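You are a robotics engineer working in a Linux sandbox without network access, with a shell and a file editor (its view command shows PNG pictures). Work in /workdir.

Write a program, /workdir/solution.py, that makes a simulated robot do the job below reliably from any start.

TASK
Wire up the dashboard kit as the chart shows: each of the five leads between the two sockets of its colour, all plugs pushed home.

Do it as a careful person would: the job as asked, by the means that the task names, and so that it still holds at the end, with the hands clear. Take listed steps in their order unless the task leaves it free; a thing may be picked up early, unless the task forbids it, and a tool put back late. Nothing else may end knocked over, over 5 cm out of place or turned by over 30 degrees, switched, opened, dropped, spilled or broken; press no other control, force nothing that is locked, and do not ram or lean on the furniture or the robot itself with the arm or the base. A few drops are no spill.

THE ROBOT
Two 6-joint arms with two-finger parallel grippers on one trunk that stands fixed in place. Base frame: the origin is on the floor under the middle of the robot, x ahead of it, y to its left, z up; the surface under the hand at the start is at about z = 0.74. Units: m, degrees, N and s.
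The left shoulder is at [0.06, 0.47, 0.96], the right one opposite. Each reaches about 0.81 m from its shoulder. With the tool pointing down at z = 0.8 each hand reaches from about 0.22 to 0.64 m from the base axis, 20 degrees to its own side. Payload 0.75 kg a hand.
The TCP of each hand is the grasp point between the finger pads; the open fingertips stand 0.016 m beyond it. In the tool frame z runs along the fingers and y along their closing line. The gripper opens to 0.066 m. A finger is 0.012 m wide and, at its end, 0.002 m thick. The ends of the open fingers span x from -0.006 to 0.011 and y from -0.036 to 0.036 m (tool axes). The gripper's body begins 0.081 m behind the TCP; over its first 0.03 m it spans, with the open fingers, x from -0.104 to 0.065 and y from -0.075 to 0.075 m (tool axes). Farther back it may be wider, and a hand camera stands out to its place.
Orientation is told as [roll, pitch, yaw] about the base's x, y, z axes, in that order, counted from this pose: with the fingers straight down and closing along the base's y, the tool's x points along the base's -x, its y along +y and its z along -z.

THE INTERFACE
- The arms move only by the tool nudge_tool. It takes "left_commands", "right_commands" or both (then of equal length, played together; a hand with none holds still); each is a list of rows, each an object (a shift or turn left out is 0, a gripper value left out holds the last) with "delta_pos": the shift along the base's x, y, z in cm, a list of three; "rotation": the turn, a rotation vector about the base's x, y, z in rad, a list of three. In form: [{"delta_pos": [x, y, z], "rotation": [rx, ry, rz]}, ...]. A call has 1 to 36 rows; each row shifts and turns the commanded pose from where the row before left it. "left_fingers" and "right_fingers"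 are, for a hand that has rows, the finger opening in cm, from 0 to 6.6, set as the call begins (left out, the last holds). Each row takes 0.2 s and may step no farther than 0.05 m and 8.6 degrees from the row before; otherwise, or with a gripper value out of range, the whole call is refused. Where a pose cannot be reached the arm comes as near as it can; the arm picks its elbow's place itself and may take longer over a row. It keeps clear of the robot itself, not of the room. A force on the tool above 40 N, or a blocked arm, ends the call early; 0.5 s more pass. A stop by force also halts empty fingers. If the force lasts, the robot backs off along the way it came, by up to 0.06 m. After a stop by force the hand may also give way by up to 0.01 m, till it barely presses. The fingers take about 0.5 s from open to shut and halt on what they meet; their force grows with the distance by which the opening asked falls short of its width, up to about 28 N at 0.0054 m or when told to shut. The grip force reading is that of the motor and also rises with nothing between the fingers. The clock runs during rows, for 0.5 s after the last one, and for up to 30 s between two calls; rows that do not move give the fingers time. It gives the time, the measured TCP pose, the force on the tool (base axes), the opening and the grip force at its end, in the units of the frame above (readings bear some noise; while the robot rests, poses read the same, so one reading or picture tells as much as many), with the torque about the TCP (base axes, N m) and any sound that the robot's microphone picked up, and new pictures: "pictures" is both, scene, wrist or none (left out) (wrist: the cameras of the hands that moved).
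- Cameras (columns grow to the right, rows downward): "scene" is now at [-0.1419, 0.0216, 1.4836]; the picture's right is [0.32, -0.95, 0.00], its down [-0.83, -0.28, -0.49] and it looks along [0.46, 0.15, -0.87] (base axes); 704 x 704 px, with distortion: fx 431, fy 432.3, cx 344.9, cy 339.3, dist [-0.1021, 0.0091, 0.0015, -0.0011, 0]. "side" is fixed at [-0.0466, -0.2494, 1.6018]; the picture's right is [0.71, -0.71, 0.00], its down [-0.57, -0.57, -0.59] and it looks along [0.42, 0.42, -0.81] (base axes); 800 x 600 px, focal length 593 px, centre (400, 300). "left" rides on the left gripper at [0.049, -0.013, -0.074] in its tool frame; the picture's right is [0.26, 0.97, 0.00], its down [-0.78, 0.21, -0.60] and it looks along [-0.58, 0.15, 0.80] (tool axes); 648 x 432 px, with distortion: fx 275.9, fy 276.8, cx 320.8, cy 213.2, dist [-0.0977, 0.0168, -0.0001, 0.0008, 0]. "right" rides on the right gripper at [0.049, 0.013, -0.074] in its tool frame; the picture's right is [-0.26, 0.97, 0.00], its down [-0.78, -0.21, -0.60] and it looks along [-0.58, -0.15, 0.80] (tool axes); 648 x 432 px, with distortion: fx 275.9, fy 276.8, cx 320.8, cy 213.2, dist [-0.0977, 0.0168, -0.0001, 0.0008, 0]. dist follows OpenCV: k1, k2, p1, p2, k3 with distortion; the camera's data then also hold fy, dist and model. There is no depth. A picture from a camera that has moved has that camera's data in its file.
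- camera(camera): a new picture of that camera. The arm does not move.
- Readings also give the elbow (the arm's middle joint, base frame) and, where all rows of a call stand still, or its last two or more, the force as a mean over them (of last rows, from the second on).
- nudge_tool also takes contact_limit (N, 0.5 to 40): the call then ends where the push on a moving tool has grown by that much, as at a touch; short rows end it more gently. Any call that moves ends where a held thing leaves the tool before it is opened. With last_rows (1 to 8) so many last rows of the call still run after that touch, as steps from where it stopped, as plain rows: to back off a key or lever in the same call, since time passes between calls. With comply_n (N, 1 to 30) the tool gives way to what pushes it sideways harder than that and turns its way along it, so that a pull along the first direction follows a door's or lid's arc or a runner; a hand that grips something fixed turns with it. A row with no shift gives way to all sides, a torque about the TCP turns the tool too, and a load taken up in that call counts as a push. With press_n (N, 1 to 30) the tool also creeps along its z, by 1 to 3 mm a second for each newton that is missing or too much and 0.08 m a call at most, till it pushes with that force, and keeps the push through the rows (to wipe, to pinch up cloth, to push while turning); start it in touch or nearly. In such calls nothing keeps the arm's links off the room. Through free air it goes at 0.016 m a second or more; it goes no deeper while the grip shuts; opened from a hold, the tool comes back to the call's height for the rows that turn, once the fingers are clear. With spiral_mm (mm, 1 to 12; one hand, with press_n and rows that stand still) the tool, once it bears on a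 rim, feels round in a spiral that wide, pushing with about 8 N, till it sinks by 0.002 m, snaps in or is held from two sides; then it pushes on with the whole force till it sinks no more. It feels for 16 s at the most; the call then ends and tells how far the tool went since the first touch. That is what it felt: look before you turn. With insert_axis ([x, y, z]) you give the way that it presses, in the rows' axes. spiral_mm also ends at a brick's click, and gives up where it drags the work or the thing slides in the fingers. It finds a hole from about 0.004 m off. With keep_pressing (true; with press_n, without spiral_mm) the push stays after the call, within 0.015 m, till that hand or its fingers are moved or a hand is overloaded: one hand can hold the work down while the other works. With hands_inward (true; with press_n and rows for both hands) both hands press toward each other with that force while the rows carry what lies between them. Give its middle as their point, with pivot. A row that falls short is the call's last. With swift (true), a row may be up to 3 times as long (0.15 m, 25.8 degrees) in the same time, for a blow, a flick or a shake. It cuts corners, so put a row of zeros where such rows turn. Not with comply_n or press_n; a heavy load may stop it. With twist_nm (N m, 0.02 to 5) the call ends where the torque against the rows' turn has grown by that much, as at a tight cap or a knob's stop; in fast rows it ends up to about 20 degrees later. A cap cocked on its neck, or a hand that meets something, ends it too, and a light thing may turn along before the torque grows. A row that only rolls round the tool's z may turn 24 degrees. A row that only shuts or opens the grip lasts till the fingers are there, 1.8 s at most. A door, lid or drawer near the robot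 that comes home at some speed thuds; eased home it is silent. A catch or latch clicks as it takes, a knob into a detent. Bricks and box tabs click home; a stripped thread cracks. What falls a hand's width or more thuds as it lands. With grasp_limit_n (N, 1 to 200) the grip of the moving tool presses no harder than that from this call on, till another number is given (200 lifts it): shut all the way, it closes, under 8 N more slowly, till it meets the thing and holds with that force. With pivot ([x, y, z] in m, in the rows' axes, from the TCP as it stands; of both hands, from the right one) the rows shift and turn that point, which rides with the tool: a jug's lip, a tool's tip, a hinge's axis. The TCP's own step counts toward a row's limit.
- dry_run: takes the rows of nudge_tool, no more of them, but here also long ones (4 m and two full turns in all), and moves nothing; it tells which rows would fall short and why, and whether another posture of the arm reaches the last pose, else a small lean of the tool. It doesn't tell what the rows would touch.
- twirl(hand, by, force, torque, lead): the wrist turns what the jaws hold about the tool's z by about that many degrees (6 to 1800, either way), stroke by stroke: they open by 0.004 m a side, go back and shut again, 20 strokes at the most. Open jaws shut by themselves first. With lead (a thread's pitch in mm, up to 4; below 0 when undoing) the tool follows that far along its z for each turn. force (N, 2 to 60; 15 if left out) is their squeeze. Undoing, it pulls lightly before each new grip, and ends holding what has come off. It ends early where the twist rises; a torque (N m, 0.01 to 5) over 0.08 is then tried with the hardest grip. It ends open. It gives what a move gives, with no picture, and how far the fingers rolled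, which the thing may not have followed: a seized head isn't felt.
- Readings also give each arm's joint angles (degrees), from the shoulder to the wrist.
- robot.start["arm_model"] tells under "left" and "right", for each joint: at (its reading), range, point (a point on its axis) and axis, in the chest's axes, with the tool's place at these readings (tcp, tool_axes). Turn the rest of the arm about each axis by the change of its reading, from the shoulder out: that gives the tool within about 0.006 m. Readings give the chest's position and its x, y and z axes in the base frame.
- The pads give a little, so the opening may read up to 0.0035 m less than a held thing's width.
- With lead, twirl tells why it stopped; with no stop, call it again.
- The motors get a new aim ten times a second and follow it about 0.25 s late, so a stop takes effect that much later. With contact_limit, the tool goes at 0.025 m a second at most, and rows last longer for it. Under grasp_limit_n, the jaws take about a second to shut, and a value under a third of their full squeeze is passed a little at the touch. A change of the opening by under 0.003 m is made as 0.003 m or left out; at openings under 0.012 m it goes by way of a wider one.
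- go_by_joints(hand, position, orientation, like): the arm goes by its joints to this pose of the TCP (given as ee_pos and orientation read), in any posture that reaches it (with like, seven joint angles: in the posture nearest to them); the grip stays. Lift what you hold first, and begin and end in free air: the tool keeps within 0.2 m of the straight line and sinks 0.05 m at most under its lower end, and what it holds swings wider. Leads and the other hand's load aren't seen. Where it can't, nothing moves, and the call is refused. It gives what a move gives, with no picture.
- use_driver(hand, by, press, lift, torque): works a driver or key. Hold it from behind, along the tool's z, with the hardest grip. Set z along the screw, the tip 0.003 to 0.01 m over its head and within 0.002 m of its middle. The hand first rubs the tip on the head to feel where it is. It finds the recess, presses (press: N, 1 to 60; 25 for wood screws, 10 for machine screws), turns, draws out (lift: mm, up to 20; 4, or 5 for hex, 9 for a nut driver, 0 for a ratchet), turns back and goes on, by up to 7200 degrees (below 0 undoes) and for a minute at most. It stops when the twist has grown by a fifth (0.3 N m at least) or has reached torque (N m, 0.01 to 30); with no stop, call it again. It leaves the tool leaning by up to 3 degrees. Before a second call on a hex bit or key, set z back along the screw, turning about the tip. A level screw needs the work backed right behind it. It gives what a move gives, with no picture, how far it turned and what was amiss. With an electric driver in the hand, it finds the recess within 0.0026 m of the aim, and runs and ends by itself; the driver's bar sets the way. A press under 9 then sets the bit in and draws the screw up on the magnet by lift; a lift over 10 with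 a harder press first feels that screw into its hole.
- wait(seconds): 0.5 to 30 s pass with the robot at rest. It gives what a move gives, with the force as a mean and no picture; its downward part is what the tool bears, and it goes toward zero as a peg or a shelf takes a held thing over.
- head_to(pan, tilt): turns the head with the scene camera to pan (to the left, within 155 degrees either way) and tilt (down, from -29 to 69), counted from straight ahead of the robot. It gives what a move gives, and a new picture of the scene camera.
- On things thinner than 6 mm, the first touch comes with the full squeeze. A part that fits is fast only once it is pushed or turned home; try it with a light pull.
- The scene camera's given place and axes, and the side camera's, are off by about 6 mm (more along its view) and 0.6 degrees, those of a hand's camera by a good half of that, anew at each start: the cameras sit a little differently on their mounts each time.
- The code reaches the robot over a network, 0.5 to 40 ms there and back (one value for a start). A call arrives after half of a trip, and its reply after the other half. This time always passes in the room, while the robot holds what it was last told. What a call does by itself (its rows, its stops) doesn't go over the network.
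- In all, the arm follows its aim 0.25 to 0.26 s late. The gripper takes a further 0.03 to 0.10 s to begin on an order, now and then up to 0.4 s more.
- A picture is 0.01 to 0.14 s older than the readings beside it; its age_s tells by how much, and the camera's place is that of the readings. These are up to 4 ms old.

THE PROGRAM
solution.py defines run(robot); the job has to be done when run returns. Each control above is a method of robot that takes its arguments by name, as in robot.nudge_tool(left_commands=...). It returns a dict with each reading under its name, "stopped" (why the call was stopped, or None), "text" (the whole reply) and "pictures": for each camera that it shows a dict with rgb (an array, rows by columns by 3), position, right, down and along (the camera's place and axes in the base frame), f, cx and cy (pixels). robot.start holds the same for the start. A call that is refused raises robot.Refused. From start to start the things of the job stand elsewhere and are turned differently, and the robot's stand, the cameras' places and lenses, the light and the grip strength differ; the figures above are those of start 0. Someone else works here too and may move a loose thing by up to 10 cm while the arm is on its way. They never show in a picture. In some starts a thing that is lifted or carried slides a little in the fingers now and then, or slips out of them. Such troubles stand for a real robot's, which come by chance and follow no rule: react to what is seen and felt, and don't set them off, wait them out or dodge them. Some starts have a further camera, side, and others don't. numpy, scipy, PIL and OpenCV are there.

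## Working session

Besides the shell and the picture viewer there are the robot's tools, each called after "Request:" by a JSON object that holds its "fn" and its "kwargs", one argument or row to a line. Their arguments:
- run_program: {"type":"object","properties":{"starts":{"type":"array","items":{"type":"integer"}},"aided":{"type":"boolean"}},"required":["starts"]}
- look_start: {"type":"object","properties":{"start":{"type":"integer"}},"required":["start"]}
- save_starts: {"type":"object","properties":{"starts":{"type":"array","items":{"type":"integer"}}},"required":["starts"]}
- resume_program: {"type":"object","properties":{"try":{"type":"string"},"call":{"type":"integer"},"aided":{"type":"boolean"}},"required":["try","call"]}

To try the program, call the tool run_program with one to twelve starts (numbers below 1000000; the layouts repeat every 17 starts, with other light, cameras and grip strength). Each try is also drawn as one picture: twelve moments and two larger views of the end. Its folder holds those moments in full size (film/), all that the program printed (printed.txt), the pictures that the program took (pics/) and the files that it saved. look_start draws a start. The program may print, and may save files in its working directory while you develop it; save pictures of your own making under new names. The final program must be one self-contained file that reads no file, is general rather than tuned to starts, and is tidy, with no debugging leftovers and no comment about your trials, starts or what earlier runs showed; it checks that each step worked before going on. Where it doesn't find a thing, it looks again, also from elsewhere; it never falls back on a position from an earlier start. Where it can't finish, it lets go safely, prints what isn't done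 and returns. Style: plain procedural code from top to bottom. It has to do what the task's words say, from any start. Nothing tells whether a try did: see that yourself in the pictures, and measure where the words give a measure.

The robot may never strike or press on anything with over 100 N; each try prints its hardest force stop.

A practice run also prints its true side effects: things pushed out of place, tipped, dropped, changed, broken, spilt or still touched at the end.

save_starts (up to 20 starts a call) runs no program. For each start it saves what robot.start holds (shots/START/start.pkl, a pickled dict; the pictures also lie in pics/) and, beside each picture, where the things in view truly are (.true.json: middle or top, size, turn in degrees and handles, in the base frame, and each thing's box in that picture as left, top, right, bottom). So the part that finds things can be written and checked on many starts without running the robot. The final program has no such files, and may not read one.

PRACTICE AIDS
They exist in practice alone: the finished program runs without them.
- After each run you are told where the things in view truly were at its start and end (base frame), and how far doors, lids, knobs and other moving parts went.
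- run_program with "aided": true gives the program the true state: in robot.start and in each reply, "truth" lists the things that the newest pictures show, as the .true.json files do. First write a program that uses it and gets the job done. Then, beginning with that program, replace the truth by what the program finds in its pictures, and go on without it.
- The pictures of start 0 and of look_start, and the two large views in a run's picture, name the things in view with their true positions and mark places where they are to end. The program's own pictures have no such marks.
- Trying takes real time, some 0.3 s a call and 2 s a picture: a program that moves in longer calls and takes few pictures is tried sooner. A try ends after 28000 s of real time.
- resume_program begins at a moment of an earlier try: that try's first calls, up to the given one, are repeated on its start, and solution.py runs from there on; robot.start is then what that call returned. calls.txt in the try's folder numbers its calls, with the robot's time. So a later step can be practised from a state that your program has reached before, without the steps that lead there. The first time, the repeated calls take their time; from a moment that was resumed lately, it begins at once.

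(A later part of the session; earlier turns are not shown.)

```bash
cd /workdir && ls && wc -l src/*.py && cat build.py && cat devhooks.py && cat ed.py
```

```text
an1.py
ba0.py
ba1.py
ba2.py
build.py
dev.py
devhooks.py
ed.py
exp_head.py
fitfing.py
lib.py
pics
pushes.py
py
runs
shots
solution.py
src
src_v10
ss.py
start0
summ.py
sv.py
t1.py
t2.py
t3.py
t4.py
t5.py
t6.py
t7.py
t8.py
tmp
viz.py
vs.py
    9 src/0_head.py
   61 src/a_geom.py
  137 src/b_image.py
  119 src/c_models.py
  118 src/d_arm.py
   98 src/e_find.py
  116 src/f_move.py
  168 src/g_pick.py
  146 src/h_insert.py
  142 src/i_plan.py
  184 src/z_main.py
 1298 total
import glob,re,sys
files=sorted(glob.glob('src/[0a-y]*.py'))+[sys.argv[2] if len(sys.argv)>2 else 'src/z_main.py']
s=''.join(open(f).read() for f in files)
if sys.argv[1]=='dev': s+='\n\n'+open('devhooks.py').read()
else: s=re.sub(r'^ *(note|show|keep)\(.*\n','',s,flags=re.M).rstrip()+'\n'
compile(s,'solution.py','exec');open('solution.py','w').write(s);print(len(s.splitlines()),'lines')
import pickle as _pk, json as _js
D6 = np.array([57.3, 57.3, 57.3, 1e3, 1e3, 1e3])
np.set_printoptions(precision=1, suppress=True, linewidth=220)
_S = dict(n=0, t=0, log=[], out=open("out.txt", "a"))
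def note(*a):
    print("%3d" % _S['n'], *a, file=_S['out'], flush=True)
def show(pic, colour, T, tag=""):
    im = ((np.asarray(pic['rgb']) / 255.) ** .55 * 255).astype(np.uint8)
    c = project(pic, apply(T, [[-0.008, 0, 0]]))[0]; s = 2.0
    M = np.array([[s, 0, 160 - s * c[0]], [0, s, 190 - s * c[1]]])
    im = cv2.warpAffine(im, M, (320, 400), flags=cv2.INTER_CUBIC)
    def dots(uv, cols):
        for p, k in zip(uv, cols):
            q = M[:, :2] @ p + M[:, 2]
            if abs(q).max() < 3000: cv2.circle(im, (int(q[0] * 16), int(q[1] * 16)), 10, tuple(int(v) for v in k), -1, cv2.LINE_AA, 4)
    _, _, X, m = fit_pose(pic, T, spread(.001, .001), plug_contour(pic, colour), (2,))
    if len(X): dots(project(pic, apply(T, X))[::2], [(255 * (1 - v), 255 * v, 0) for v in m[::2]])
    if 'kit' in pic:
        X = kit_contour(pic)(pic['kit'])[0]
        if len(X): dots(project(pic, apply(pic['kit'], X))[::2], [(0, 255, 255)] * len(X))
    cv2.putText(im, "%d %s" % (_S['n'], tag), (4, 14), 0, .5, (255, 255, 0), 1)
    cv2.imwrite("v%04d%s.jpg" % (_S['n'], tag), im[:, :, ::-1], [cv2.IMWRITE_JPEG_QUALITY, 90])
def keep(name, **kw):
    with open("keep.pkl", "ab") as f: _pk.dump((name, _S['n'], kw), f)
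class _Spy:
    def __init__(self, robot):
        self.r = robot; self.start = robot.start; self.Refused = robot.Refused
    def __getattr__(self, name):
        def call(**kw):
            r = getattr(self.r, name)(**kw); _S['n'] += 1
            if r.get('stopped'): note('STOP', r['stopped'])
            for part in r['text'].replace('\n', ' | ').split(' | '):
                if any(w in part for w in ('sound', 'click', 'thud', 'reach', 'heard')): note('TEXT', part[:200])
            keep('call', call=name, args=kw, reply={k: v for k, v in r.items() if k not in ('pictures', 'text')})
            if 'truth' in r and r['truth']: _S['truth'] = r['truth']
            return r
        return call
_run = run
def run(robot):
    _run(_Spy(robot))
def snap(robot):
    for cam in ('side',):
        p = robot.r.camera(camera=cam)['pictures'][cam]; _S['n'] += 1
        cv2.imwrite("s%04d%s.jpg" % (_S['n'], cam), np.asarray(p['rgb'])[:, :, ::-1])
def sub(f,a,b):
    s=open('/workdir/src/'+f).read();assert s.count(a)==1,(f,a,s.count(a));open('/workdir/src/'+f,'w').write(s.replace(a,b))
def cut(f,a,b,new):
    s=open('/workdir/src/'+f).read();i=s.index(a);j=s.index(b,i) if b else len(s);open('/workdir/src/'+f,'w').write(s[:i]+new+s[j:])
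```

```bash
cd /workdir && cat src/0_head.py src/a_geom.py src/b_image.py src/c_models.py
```

```text
import cv2
import numpy as np
from numpy.linalg import inv, norm
from scipy.spatial.transform import Rotation

MM = 0.001
TABLE = 0.74


# ---------------------------------------------------------------- geometry

def frame(R=np.eye(3), t=(0, 0, 0)):
    T = np.eye(4)
    T[:3, :3], T[:3, 3] = R, t
    return T


def apply(T, X):
    return np.asarray(X, float) @ T[:3, :3].T + T[:3, 3]


def skew(v):
    return np.array([[0, -v[2], v[1]], [v[2], 0, -v[0]], [-v[1], v[0], 0]])


def turn(rotvec):
    return Rotation.from_rotvec(rotvec).as_matrix()


def rotvec(R):
    return Rotation.from_matrix(R).as_rotvec()


def euler(roll, pitch, yaw):
    return Rotation.from_euler("xyz", [roll, pitch, yaw], degrees=True).as_matrix()


def screw_factor(w):
    a, K = max(norm(w), 1e-4), skew(w)
    return np.eye(3) + (1 - np.cos(a)) / a ** 2 * K + (a - np.sin(a)) / a ** 3 * K @ K


def twist_to_frame(x):
    """A twist is (rotation vector, shift)."""
    return frame(turn(x[:3]), screw_factor(x[:3]) @ x[3:])


def frame_to_twist(T):
    w = rotvec(T[:3, :3])
    return np.r_[w, np.linalg.solve(screw_factor(w), T[:3, 3])]


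def adjoint(T):
    R = T[:3, :3]
    return np.block([[R, np.zeros((3, 3))], [skew(T[:3, 3]) @ R, R]])


def spread(degrees, millimetres):
    """Covariance of a twist from its standard deviations."""
    return np.diag(np.r_[np.radians(degrees) * np.ones(3), MM * np.ones(3) * millimetres] ** 2)


def heading(T):
    return np.degrees(np.arctan2(T[1, 0], T[0, 0]))


def wrap(degrees):
    return (degrees + 180) % 360 - 180


# ---------------------------------------------------------------- pictures

def prepare(picture):
    """The picture with a smoothed copy and the camera's pose as the robot reads it."""
    axes = np.column_stack([picture["right"], picture["down"], picture["along"]])
    pose = frame(Rotation.from_matrix(axes).as_matrix(), picture["position"])
    smooth = cv2.GaussianBlur(np.asarray(picture["rgb"], np.float32), (0, 0), 0.7)
    return dict(picture, pose=pose, image=smooth, hidden=np.zeros(smooth.shape[:2], np.float32))


def project(pic, X):
    """Pixels of points that are given in the camera's frame."""
    z = np.maximum(X[..., 2], 1e-3)
    x, y = X[..., 0] / z, X[..., 1] / z
    k1, k2, p1, p2, k3 = pic.get("dist", np.zeros(5))
    r = np.minimum(x * x + y * y, 3.0)
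    s = 1 + r * (k1 + r * (k2 + r * k3))
    u = x * s + 2 * p1 * x * y + p2 * (r + 2 * x * x)
    v = y * s + 2 * p2 * x * y + p1 * (r + 2 * y * y)
    return np.stack([pic["f"] * u + pic["cx"], pic.get("fy", pic["f"]) * v + pic["cy"]], -1)


def sample(image, uv, outside=0.0):
    grid = np.clip(uv, -50, 2000).astype(np.float32).reshape(-1, uv.shape[-2], 2)
    values = cv2.remap(image, grid, None, cv2.INTER_LINEAR, borderValue=(outside,) * 3)
    return values.reshape(uv.shape[:-1] + image.shape[2:])


def visible(pic, uv):
    return sample(pic["hidden"], uv, outside=1.0) < 0.01


def paint_hull(pic, mask, X, margin):
    hull = cv2.convexHull(np.clip(project(pic, X), -2000, 2000).round().astype(np.int32))
    cv2.fillConvexPoly(mask, hull, 1.0)
    if margin:
        cv2.polylines(mask, [hull], True, 1.0, 2 * margin)


def outline(pic, parts, T, spacing=3.0):
    """Points on the silhouette of convex parts at pose T in the camera's frame:
    their places in the parts' own frame, outward normals in the picture, and part numbers."""
    hulls, found = [], []
    for part in parts:
        uv = project(pic, apply(T, part)).astype(np.float32)
        order = cv2.convexHull(uv, returnPoints=False)[:, 0]
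        hulls.append((part[order], uv[order]))
    for number, (corners, uv) in enumerate(hulls):
        sides = np.roll(uv, -1, 0) - uv
        lengths = norm(sides, axis=1) + 1e-9
        ends = np.cumsum(lengths)
        along = np.arange(0.01, ends[-1], max(spacing, ends[-1] / 300))
        k = np.minimum(np.searchsorted(ends, along), len(ends) - 1)
        share = ((ends[k] - along) / lengths[k])[:, None]
        X = corners[k] * share + np.roll(corners, -1, 0)[k] * (1 - share)
        normals = np.c_[sides[k, 1], -sides[k, 0]] / lengths[k, None]
        probe = project(pic, apply(T, X)) + 1.5 * normals
        keep = np.ones(len(X), bool)
        for other, (_, ring) in enumerate(hulls):
            if other != number:
                edge, arm = np.roll(ring, -1, 0) - ring, probe[:, None] - ring
                keep &= (edge[:, 0] * arm[..., 1] - edge[:, 1] * arm[..., 0]).min(1) < 0
        found.append((X[keep], normals[keep], np.full(keep.sum(), number)))
    return [np.concatenate(column) for column in zip(*found)]


def edge_profiles(pic, uv, normals, reach, contrast):
    """Edge strength at offsets along each normal. contrast rates the colours inside and outside."""
    offsets = np.arange(-reach - 1.5, reach + 1.51, 0.5)
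    places = uv[:, None] + offsets[:, None] * normals[:, None]
    colours = sample(pic["image"], places)
    free = visible(pic, places)
    strength = contrast(colours[:, :-4], colours[:, 4:])
    return offsets[2:-2], strength, free[:, :-4] & free[:, 4:]


def find_edges(pic, uv, normals, reach, contrast):
    """The best edge near each point: its pixel and a weight, 0 where there is none."""
    offsets, strength, free = edge_profiles(pic, uv, normals, reach, contrast)
    middle = strength[:, 1:-1]
    peak = (middle >= strength[:, :-2]) & (middle > strength[:, 2:]) & free[:, 1:-1]
    rating = peak * np.maximum(middle, 0) * np.exp(-0.5 * (offsets[1:-1] / reach) ** 2)
    k, rows = rating.argmax(1) + 1, np.arange(len(uv))
    a, b, c = strength[rows, k - 1], strength[rows, k], strength[rows, k + 1]
    shift = offsets[k] + 0.25 * np.clip((c - a) / np.maximum(2 * b - a - c, 1e-6), -1, 1)
    return uv + shift[:, None] * normals, np.clip(b - 0.5, 0, 1) * (rating.max(1) > 0)


def fit_pose(pic, T0, covariance, contour, reaches, start=None):
    """Fit the pose of a model in the camera's frame to edges, given a guess T0 and its covariance.
    contour(T) gives model points, picture normals and the contrast to look for.
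    Returns the pose, the information gained, and how well each visible model point was matched."""
    prior = inv(covariance)
    T = T0 if start is None else start
    gained, X, matched = np.zeros((6, 6)), np.zeros((0, 3)), np.zeros(0)
    steps = [twist_to_frame(1e-5 * e) for e in np.eye(6)]
    for reach in reaches:
        X, normals, contrast = contour(T)
        if len(X) == 0:
            return T, np.zeros((6, 6)), X, np.zeros(0)
        uv = project(pic, apply(T, X))
        edges, weight = find_edges(pic, uv, normals, reach, contrast)
        scale = max(0.5, reach / 4)
        for _ in range(3):
            now = project(pic, apply(T, X))
            miss = ((edges - now) * normals).sum(1)
            J = np.stack([((project(pic, apply(T @ s, X)) - now) * normals).sum(1) for s in steps], 1) / 1e-5
            matched = weight / (1 + (miss / scale) ** 2)
            weighted = J.T * matched / (1.6 * scale) ** 2
            gained = weighted @ J
            x = frame_to_twist(inv(T0) @ T)
            T = T @ twist_to_frame(np.linalg.solve(gained + prior, weighted @ miss - prior @ x))
        seen = visible(pic, uv)
        X, matched = X[seen], matched[seen]
    return T, gained, X, matched


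def search_pose(pic, T0, covariance, contour):
    """Look among poses drawn round T0 for the one whose outline lies best on edges."""
    random, root = np.random.default_rng(0), np.linalg.cholesky((covariance + covariance.T) / 2 + 1e-12 * np.eye(6))
    X, normals, contrast = contour(T0)
    if len(X) < 8:
        return T0
    uv = project(pic, apply(T0, X))
    J = np.stack([project(pic, apply(T0 @ twist_to_frame(1e-3 * x), X)) - uv for x in root.T], 1) / 1e-3
    doubt = np.median(norm(J, axis=(1, 2)))
    pool = np.zeros((1, 6))
    for k in range(7):
        width, count = 0.6 ** k, 1500 if k == 0 else 400
        pool = np.r_[pool, pool[random.integers(len(pool), size=count)] + width * random.normal(size=(count, 6))]
        places, across = uv[:, None] + pool @ J, np.clip(0.4 * doubt * width, 1.3, 6) * normals[:, None]
        strength = contrast(sample(pic["image"], places - across), sample(pic["image"], places + across))
        strength = np.where(visible(pic, places), np.tanh(np.maximum(strength, -0.5) / 2), 0.15)
        pool = pool[np.argsort(0.003 * width * (pool ** 2).sum(1) - strength.mean(0))[:25]]
    return T0 @ twist_to_frame(root @ pool[0])


# ---------------------------------------------------------------- shapes of the kit, the plugs and the fingers
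# The kit's frame lies on the table under the computer's red socket: x into the sockets, y to the left, z up.

SOCKET_HEIGHT = 32 * MM
SOCKETS = [dict(colour=colour, y=y * MM, top=SOCKET_HEIGHT + top * MM) for colour, y, top in [
    ("yellow", 353, 35.1), ("yellow", 253, 30.1), ("blue", 193, 30.1), ("blue", 93, 35.1),
    ("pink", 46, 35.1), ("red", 0, 35.1), ("green", -47, 35.1), ("red", -137, 30.1),
    ("green", -232, 30.1), ("white", -292, 30.1), ("white", -397, 110.1)]]
TINTS = dict(yellow=(0.6, 0.4, -1), blue=(-1, 0, 1), red=(1, -0.6, -0.4), green=(-0.7, 1, -0.3),
             pink=(0.8, -0.4, 0.2), white=(0.25, 0.25, 0.25), dark=(-0.3, -0.3, -0.3))
HOLE_RADII = dict(yellow=2.1, green=2.1, pink=2.1, red=2.9, white=3.8)
FINGER = MM * np.array([[7, 2.3, 18.3], [8.2, 0, 16.2], [-1.75, -0.1, 16.1], [-30.7, 8, -62],
                        [25, 6.5, -48], [18.9, 27.2, -40], [-9, 18, -62]])
FINGER_BASE = MM * np.array([[x, y, z] for x, z in [(19, -37), (24, -41), (26, -48.5), (23.5, -55), (19, -70), (-9, -70)]
                             for y in (7.5, 28.5)])
PAD = np.array([3.2, 0, 16.1]) * MM


def box(low, high):
    return np.unique([[x, y, z] for x in (low[0], high[0]) for y in (low[1], high[1])
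                      for z in (low[2], high[2])], axis=0) * MM


def lathe(*rings):
    """A round convex part along x from (x, radius) pairs in mm."""
    angles = np.linspace(0, 2 * np.pi, 24, endpoint=False)
    return MM * np.array([[x, r * np.cos(a), r * np.sin(a)] for x, r in rings for a in angles])


def socket_marks(socket):
    """The coloured plate, the dark hole in it and the coloured stripe on top of the device."""
    colour, middle = socket["colour"], [0, socket["y"], SOCKET_HEIGHT]
    hole = box((-0.4, -7.3, -2.5), (-0.4, 7.3, 2.5)) if colour == "blue" else lathe((-0.4, HOLE_RADII[colour]))
    return [(box((0, -16.55, -11.4), (0, 16.55, 11.4)) + middle, colour), (hole + middle, "dark"),
            (box((2.3, -16.65, 0), (10.9, 16.65, 0)) + [0, socket["y"], socket["top"]], colour)]


KIT_MARKS = [mark for socket in SOCKETS for mark in socket_marks(socket)]


def tint_contrast(tints):
    """Rates an edge by how much more of its tint there is inside than outside."""
    tints = np.asarray(tints, np.float32)[:, None]

    def contrast(inside, outside):
        level = (inside.max(-1) + outside.max(-1)).mean(1, keepdims=True) / 2
        return ((inside - outside) * tints).sum(-1) / (0.06 * level + 2.5)
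    return contrast


def kit_contour(pic):
    def contour(T):
        found = [(np.zeros((0, 3)), np.zeros((0, 2)), np.zeros((0, 3)))]
        for part, tint in KIT_MARKS:
            corners = apply(T, part)
            if corners[:, 2].min() > 0.04 and np.abs(corners[:, :2] / corners[:, 2:]).max() < 1.6:
                X, normals, _ = outline(pic, [part], T)
                seen = visible(pic, project(pic, apply(T, X)))
                found.append((X[seen], normals[seen], np.tile(TINTS[tint], (seen.sum(), 1))))
        X, normals, tints = [np.concatenate(column) for column in zip(*found)]
        return X, normals, tint_contrast(tints)
    return contour


def both_fingers(part, gap):
    return [(part + [0, gap / 2, 0]) * [1, side, 1] for side in (1, -1)]


def finger_contour(pic, gap):
    def darker(inside, outside):
        inside, outside = inside.max(-1), outside.max(-1)
        return 6 * np.log((outside + 15) / (inside + 15)) * (inside < 130)

    def contour(T):
        X, normals, _ = outline(pic, both_fingers(FINGER, gap), T)
        return X[X[:, 2] > -0.035], normals[X[:, 2] > -0.035], darker
    return contour


def hide(pic, parts, T):
    """A copy of the picture in which these convex parts, at pose T in the camera's frame, are left out."""
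    hidden = pic["hidden"].copy()
    for part in parts:
        paint_hull(pic, hidden, apply(T, part), 2)
    return dict(pic, hidden=hidden)


def plug_shape(width, pin_length, pin_width, blur, flat=False):
    """A plug's frame lies in the middle of its body's front face, with x along the pin.
    Its outline shows within its true width by blur."""
    r, p = width / 2 - blur, pin_width / 2
    if flat:
        body = np.concatenate([box((-27.8 + a, -r + b, blur - 6 + c), (-0.2 - a, r - b, 6 - blur - c))
                               for a, b, c in 1.0 - np.eye(3)])
        pin = np.r_[box((0, -p, -2.2), (pin_length - 1, p, 2.2)), box((0, 1 - p, -1.4), (pin_length, p - 1, 1.4))]
    else:
        body = lathe((0, r - 0.8), (-0.8, r), (-27.2, r), (-28, r - 0.8))
        pin = lathe((0, p), (pin_length - 1, p), (pin_length, p - 0.8))
    return dict(parts=[body, lathe((-28, 4.0), (-38.3, 2.65)), pin, lathe((-38, 2.1), (-60, 2.1))], flat=flat,
                width=width * MM, radius=(6 if flat else width / 2) * MM, pin=pin_length * MM)


PLUGS = dict(yellow=plug_shape(12, 14, 3.5, 0.1), green=plug_shape(12, 14, 3.5, 0.14), red=plug_shape(12, 10, 5.5, 0.16),
             white=plug_shape(14, 30, 6.35, 0.12), blue=plug_shape(21, 9, 14, 0.27, flat=True))


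def plug_contour(pic, colour):
    """The outline of a plug's body and boot, which show its colour, and of its pin, which is grey.
    What is white or grey may be lighter or darker than its background."""
    def contour(T):
        X, normals, numbers = outline(pic, PLUGS[colour]["parts"], T, 2.0)
        used = (numbers < 3) & (apply(inv(pic["kit"]) @ T, X)[:, 0] < -0.001)
        pin = numbers[used, None] == 2
        contrast = tint_contrast(np.where(pin, 1.5 * np.array(TINTS["dark"]), TINTS[colour]))
        flip = -0.8 * (pin | (colour == "white"))
        return X[used], normals[used], lambda *sides: np.maximum(contrast(*sides), flip * contrast(*sides) - 9 * (flip == 0))
    return contour
```

```bash
cd /workdir && cat src/d_arm.py src/e_find.py src/f_move.py
```

```text
# ---------------------------------------------------------------- where an arm really is

JOINTS = [0, 1, 3, 4, 5, 6]
TOOL_DOWN = np.diag([-1.0, 1.0, -1.0])
WANDER = spread(0.4, 2.0)


def new_arm(start, name):
    """The arm's errors are 18 numbers: a twist of the kit, joint offsets, and a tool twist that wanders."""
    model = start["arm_model"][name]
    chest = frame(np.array(start["chest axes"]).T, start["chest position"])
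    axes = np.array(model["axis"], float)[JOINTS] @ chest[:3, :3].T
    covariance = np.zeros((18, 18))
    covariance[:6, :6] = spread([0.15, 0.15, 1.0], [10, 10, 1.5])
    covariance[6:12, 6:12] = np.diag(np.radians([1, 1, 1, 2.5, 2.5, 2.5]) ** 2)
    covariance[12:, 12:] = WANDER
    arm = dict(name=name, axes=axes / norm(axes, axis=1)[:, None],
               points=apply(chest, np.array(model["point"])[JOINTS]),
               zero=np.radians(model["at"])[JOINTS], limits=np.radians(model["range"])[JOINTS],
               tool=chest @ frame(np.array(model["tool_axes"]).T, model["tcp"]),
               base=np.eye(4), errors=np.zeros(18), covariance=covariance, sag=np.zeros(6), sense=np.ones(6),
               ways={}, held=None, heard="")
    arm["tool"][:3, :3] = Rotation.from_matrix(arm["tool"][:3, :3]).as_matrix()
    take_readings(arm, start)
    arm["command"] = arm["read"]
    return arm


def forward(arm, q):
    """The tool's pose at these joint angles, and the Jacobian (rotation, shift of the TCP)."""
    T, lines = np.eye(4), []
    for axis, point, angle in zip(arm["axes"], arm["points"], q - arm["zero"]):
        lines.append((T[:3, :3] @ axis, apply(T, point)))
        K = skew(axis)
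        R = np.eye(3) + np.sin(angle) * K + (1 - np.cos(angle)) * K @ K
        T = T @ frame(R, point - R @ point)
    T = T @ arm["tool"]
    return T, np.array([np.r_[axis, skew(axis) @ (T[:3, 3] - point)] for axis, point in lines]).T


def difference(A, B):
    """The turn and the shift that lead from pose A to pose B."""
    return np.r_[rotvec(B[:3, :3] @ A[:3, :3].T), B[:3, 3] - A[:3, 3]]


def solve_joints(arm, goal, q):
    """Joint angles near q for a pose as the robot reads it, and what is left of the way."""
    for _ in range(40):
        T, J = forward(arm, q)
        left = difference(T, goal)
        if norm(left) < 1e-5:
            break
        step = np.linalg.solve(J.T @ J + 1e-4 * np.eye(6), J.T @ left)
        q = q + step * min(1, 0.25 / np.abs(step).max())
    return q, norm(left)


def true_pose(arm, q=None, errors=None):
    """The tool's pose in the kit's frame at joint readings q."""
    q = arm["q"] if q is None else q
    x = arm["errors"] if errors is None else errors
    return twist_to_frame(x[:6]) @ arm["base"] @ forward(arm, q + x[6:12])[0] @ twist_to_frame(x[12:])


def joints_for(arm, goal, q):
    """The joint readings at which the tool is at the goal in the kit's frame, and what is left of the way."""
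    x = arm["errors"]
    goal = inv(twist_to_frame(x[:6]) @ arm["base"]) @ goal @ inv(twist_to_frame(x[12:]))
    q, left = solve_joints(arm, goal, q + x[6:12])
    return q - x[6:12], left


def take_readings(arm, reply):
    name = arm["name"]
    read = frame(euler(*reply[name + "_orientation"]) @ TOOL_DOWN, reply[name + "_ee_pos"])
    q = solve_joints(arm, read, np.radians(reply[name + "_joint angles"])[JOINTS])[0]
    if "q" in arm:
        way = difference(arm["read"], read)
        kept = np.exp(-(norm(way[:3]) / 1.5 + norm(way[3:]) / 0.4))
        fading = np.r_[np.ones(12), np.full(6, kept)]
        arm["errors"] = arm["errors"] * fading
        arm["covariance"] = arm["covariance"] * np.outer(fading, fading)
        arm["covariance"][12:, 12:] += (1 - kept ** 2) * WANDER
    arm.update(read=read, q=q, gap=reply[name + "_finger_gap"], force=np.array(reply[name + "_wrist_force"]))


def locate_camera(arm, pic, enough):
    """Find the kit in a hand's picture, and learn the arm's errors from it if enough of its outline is found.
    Returns that share."""
    def kit_in_camera(errors):
        return arm["mount"] @ inv(true_pose(arm, errors=errors))

    guess, contour = kit_in_camera(arm["errors"]), kit_contour(pic)
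    H = np.stack([frame_to_twist(inv(guess) @ kit_in_camera(arm["errors"] + 1e-5 * e)) for e in np.eye(18)], 1) / 1e-5
    P = arm["covariance"]
    expected = H @ P @ H.T
    start = search_pose(pic, guess, 1.5 * expected, contour)
    T, gained, X, matched = fit_pose(pic, guess, expected, contour, (4, 2.5, 2), start)
    match = matched.sum() / (len(matched) + 20)
    if match > enough:
        gain = P @ H.T @ inv(expected)
        for _ in range(2):
            arm["errors"] = arm["errors"] + gain @ frame_to_twist(inv(kit_in_camera(arm["errors"])) @ T)
        arm["covariance"] = P - gain @ (expected - inv(inv(expected) + gained)) @ gain.T
    note('  kit %.2f' % match, difference(inv(guess) @ arm['mount'], true_pose(arm)) * D6)
    return match


def find_mount(arm, pic):
    """Find the tool's pose in the hand camera's frame from the outlines of the fingers. Tells whether it was found."""
    guess, covariance = inv(pic["pose"]) @ arm["read"], spread(0.35, 3.5)
    contour = finger_contour(pic, arm["gap"])
    start = search_pose(pic, guess, covariance, contour)
    arm["mount"], _, _, matched = fit_pose(pic, guess, covariance, contour, (4, 2.5, 2), start)
    note('  mount %.2f' % matched.mean(), frame_to_twist(inv(guess) @ arm["mount"]) * D6)
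    return matched.mean() > 0.6


# ---------------------------------------------------------------- finding the kit and the plugs

CELL = 2 * MM


def plan_view(pic, T, xs, ys, z):
    """The picture laid flat on the plane at height z of frame T (given in the camera's frame).
    Returns each cell's colour, as a ratio to what lies round it, and which cells are in view."""
    grid = np.stack(np.broadcast_arrays(xs[:, None], ys[None, :], z), -1)
    uv = project(pic, apply(T, grid))
    seen = visible(pic, uv) & (apply(T, grid)[..., 2] > 0.02)
    colours = sample(np.asarray(pic["rgb"], np.float32), uv)
    if seen.any():
        colours[~seen] = np.median(colours[seen], axis=0)
    around = cv2.medianBlur(colours.astype(np.uint8), 25).astype(np.float32)
    return (colours + 8) / (around + 8), seen


def likeness(ratio, colour):
    """How much each cell of a plan view shows this colour: about 1 on a plug's body."""
    r, g, b = np.moveaxis(ratio, -1, 0)
    value = dict(yellow=np.minimum(g - b, 3 * (g - b) - 1.5 * (r - b)) / 0.6,
                 blue=np.minimum(b - r, 3 * (b - g)) / 0.5,
                 red=np.minimum(r - g, 2 * (r - g) - 1.2 * (r - b)) / 0.55,
                 green=np.minimum(g - r, 3 * (g - b)) / 0.4,
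                 white=(ratio.min(-1) - 1) * (np.ptp(ratio, axis=-1) < 0.4) / 0.3)[colour]
    return np.clip(value, 0, 1.3).astype(np.float32)


def find_kit(pic):
    """The kit's pose in the base frame, from the row of stripes in the head's picture, or None."""
    xs, ys = np.arange(0.25, 0.85, CELL), np.arange(-0.7, 0.9, CELL)
    base = inv(pic["pose"])
    ratio, _ = plan_view(pic, base, xs, ys, TABLE + 0.066)
    maps = {colour: cv2.blur(likeness(ratio, colour), (15, 5)) for colour in ("yellow", "blue", "red", "green")}
    best, pose = 0, None
    for yaw in range(-30, 31):
        total = 0
        for socket in SOCKETS:
            if socket["colour"] in maps:
                row, column, _ = euler(0, 0, yaw) @ [0.0066, socket["y"], 0] / CELL
                shift = np.float32([[1, 0, -column], [0, 1, -row]])
                total = total + np.sqrt(cv2.warpAffine(maps[socket["colour"]], shift, (len(ys), len(xs))).clip(0))
        i, j = np.unravel_index(total.argmax(), total.shape)
        if total[i, j] > best:
            best, pose = total[i, j], frame(euler(0, 0, yaw), [xs[i], ys[j], TABLE])
    if best < 2.5:
        return None
    covariance, contour = spread([0.6, 0.6, 1.5], [12, 6, 6]), kit_contour(pic)
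    start = search_pose(pic, base @ pose, covariance, contour)
    T, _, _, matched = fit_pose(pic, base @ pose, covariance, contour, (3, 2, 1.5), start)
    pic["kit"], pic["kit_match"] = T, matched.sum() / (len(matched) + 20)
    found = pic["pose"] @ T
    return frame(euler(0, 0, heading(found)), [*found[:2, 3], TABLE]) if pic["kit_match"] > 0.3 else None


def plug_template(colour, yaw):
    """Weights round the middle of a plug's body: for the body, its boot and cord, and the bare table by it."""
    offsets = np.arange(-20, 21) * CELL / MM
    turned = np.stack(np.broadcast_arrays(offsets[:, None], offsets[None, :], 0), -1) @ euler(0, 0, yaw)
    x, y, r = turned[..., 0], np.abs(turned[..., 1]), PLUGS[colour]["width"] / 2 / MM
    zones = [(1.0, (np.abs(x) < 13) & (y < r - 0.5)),
             (0.3, (x < -15) & (x > -36) & (y < 2.2)),
             (-0.4, (np.abs(x) < 14) & (y > r + 3) & (y < r + 7)),
             (-0.3, (x < -18) & (x > -34) & (y > 5.5) & (y < r + 4)),
             (-0.5, (x > 17) & (x < 30) & (y < r + 2) & (y > (4 if colour == "white" else -1)))]
    return sum(weight * zone / zone.sum() for weight, zone in zones).astype(np.float32)


def spot_plugs(pic, colour, low, high, count):
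    """Likely poses of plugs on the table, in the kit's frame, within a box; the best first, with ratings."""
    xs, ys = [np.arange(a - 0.04, b + 0.04, CELL) for a, b in zip(low, high)]
    height = PLUGS[colour]["radius"]
    ratio, seen = plan_view(pic, pic["kit"], xs, ys, height)
    image = likeness(ratio, colour) * (seen & (xs[:, None] < -0.004))
    yaws = np.arange(-180, 180, 10)
    ratings = np.array([cv2.filter2D(image, -1, plug_template(colour, yaw)) for yaw in yaws])[:, 20:-20, 20:-20]
    xs, ys, found = xs[20:-20], ys[20:-20], []
    for _ in range(count):
        k, i, j = np.unravel_index(ratings.argmax(), ratings.shape)
        if ratings[k, i, j] < 0.25:
            break
        middle = frame(euler(0, 0, yaws[k]), [xs[i], ys[j], height])
        found.append((middle @ frame(t=[0.014, 0, 0]), float(ratings[k, i, j])))
        for behind in (-0.012, 0, 0.012, 0.024):
            x, y, _ = apply(middle, [-behind, 0, 0])
            ratings[:, np.hypot(xs[:, None] - x, ys[None, :] - y) < 0.011] = 0
    return found


def fit_plug(pic, colour, guess, covariance, search=True):
    """Fit a plug's pose in the camera's frame. Returns it with its covariance and the share of its outline found."""
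    contour = plug_contour(pic, colour)
    start = search_pose(pic, guess, covariance, contour) if search else guess
    T, gained, _, matched = fit_pose(pic, guess, covariance, contour, (4, 2.5, 2), start)
    return T, inv(inv(covariance) + gained), matched.sum() / (len(matched) + 8)


# ---------------------------------------------------------------- moving the arms

FRICTION_LAG = np.radians([0.25, 1.1, 0.45, 0.25, 0.35, 0.25])
JOINT_STIFFNESS = np.array([220, 250, 380, 70, 140, 30])
AHEAD, DOWN = np.array([1.0, 0, 0]), np.array([0, 0, -1.0])


def displaced(T, way):
    return frame(turn(way[:3]) @ T[:3, :3], T[:3, 3] + way[3:])


def shifted(T, x=0.0, y=0.0, z=0.0):
    return frame(t=(x, y, z)) @ T


def command_for(arm, q, sense, force=np.zeros(3)):
    """The command that brings the joints to q when they move in this sense, and there gives this force."""
    strain = forward(arm, q)[1][3:].T @ (arm["base"][:3, :3].T @ force) / JOINT_STIFFNESS
    return displaced(forward(arm, q + FRICTION_LAG * sense + strain)[0], arm["sag"])


def send(robot, arm, commands, step=0.03, fingers=None, rest=0):
    """Lead the commanded pose through these poses in the base frame. Tells whether it ran to the end."""
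    rows, name = [], arm["name"]
    for pose in commands:
        way = difference(arm["command"], pose)
        count = int(max(1, np.ceil(norm(way[3:]) / step), np.ceil(norm(way[:3]) / min(0.12, 6 * step))))
        rows += [{"delta_pos": (100 * way[3:] / count).tolist(), "rotation": (way[:3] / count).tolist()}] * count
        arm["command"] = pose
    rows += [{"delta_pos": [0, 0, 0]}] * rest
    for first in range(0, len(rows), 36):
        call = {name + "_commands": rows[first:first + 36]}
        if fingers is not None:
            call[name + "_fingers"] = 100 * fingers
        reply = robot.nudge_tool(**call)
        take_readings(arm, reply)
        arm["heard"] += " " + str(reply.get("heard") or "")
        if reply["stopped"]:
            arm["command"] = command_for(arm, arm["q"], 0)
            return False
    return True


def set_fingers(robot, arm, opening):
    send(robot, arm, [], fingers=opening, rest=3)


def learn_sag(arm, sliding):
    """After a move through free air: note what the sliding joints lack of their command beyond their friction."""
    q = arm["q"] + FRICTION_LAG * arm["sense"]
    lag = solve_joints(arm, displaced(arm["command"], -arm["sag"]), q)[0] - q
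    limit = np.r_[np.full(3, 0.07), np.full(3, 0.035)]
    arm["sag"] = np.clip(arm["sag"] + 0.75 * forward(arm, q)[1] @ (lag * sliding), -limit, limit)


def go(robot, arm, goals, step=0.03, fingers=None):
    """Move the tool through poses in the kit's frame. Tells whether it ran to the end."""
    commands, last, q = [], true_pose(arm), arm["q"]
    for goal in goals:
        way, before = difference(last, goal), q
        length = norm(way * [0.2, 0.2, 0.2, 1, 1, 1])
        for share in np.arange(1 - 0.05 / max(length, 0.05), 0, -0.3)[::-1]:
            before = joints_for(arm, displaced(last, share * way), before)[0]
        q, last = joints_for(arm, goal, before)[0], goal
        arm["sense"] = np.where(np.abs(q - before) > 0.003, np.sign(q - before), arm["sense"])
        commands.append(command_for(arm, q, arm["sense"]))
    finished = send(robot, arm, commands, step, fingers)
    if finished:
        learn_sag(arm, (arm["q"] - before) * arm["sense"] > 0.004)
    note('  go', arm['name'], goal[:3, 3] * 1000, 'err', difference(goal, true_pose(arm)) * D6, arm['force'])
    return finished


def run_up(robot, arm, goal, direction):
    """Back off and come to a pose along a direction, so that every joint ends sliding as it will beyond that pose.
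    Returns how far the tool then is beside that line."""
    q = joints_for(arm, goal, arm["q"])[0]
    back = joints_for(arm, shifted(goal, *(-0.007 * direction)), q)[0]
    sense = arm["sense"] = np.where(q < back, -1.0, 1.0)
    back -= sense * np.radians(0.3)
    if send(robot, arm, [command_for(arm, back, -sense)], 0.012, rest=1):
        if send(robot, arm, [command_for(arm, back, sense), command_for(arm, q, sense)], 0.006):
            learn_sag(arm, True)
    note('  run_up err', difference(goal, true_pose(arm)) * D6, arm['sag'] * D6)
    return norm(np.cross(difference(goal, true_pose(arm))[3:], direction))


def push(robot, arm, goal, force=np.zeros(3), step=0.004):
    """After a run-up, go on to a pose, and there push with this force. Tells whether it ran to the end."""
    q = joints_for(arm, goal, arm["q"])[0]
    return send(robot, arm, [command_for(arm, q, arm["sense"], force)], step, rest=2)


def relax(robot, arm, force=0.0):
    """Stay in place, and push ahead with no more than this force."""
    send(robot, arm, [command_for(arm, arm["q"], arm["sense"], force * AHEAD)], 0.01)


def hand_picture(robot, arm):
    return prepare(robot.camera(camera=arm["name"])["pictures"][arm["name"]])


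def without_fingers(arm, pic):
    return hide(pic, both_fingers(FINGER, arm["gap"]) + both_fingers(FINGER_BASE, arm["gap"]), arm["mount"])


def look(robot, arm, enough=0.25):
    """Take a hand's picture and learn from it where the hand is. Returns the picture with the kit's pose in it."""
    pic = hand_picture(robot, arm)
    clear = without_fingers(arm, pic)
    if arm["held"]:
        clear = hide(clear, PLUGS[arm["held"]["colour"]]["parts"], arm["mount"] @ arm["held"]["pose"])
    match = locate_camera(arm, clear, enough)
    return dict(pic, kit=arm["mount"] @ inv(true_pose(arm)), kit_match=match)
```

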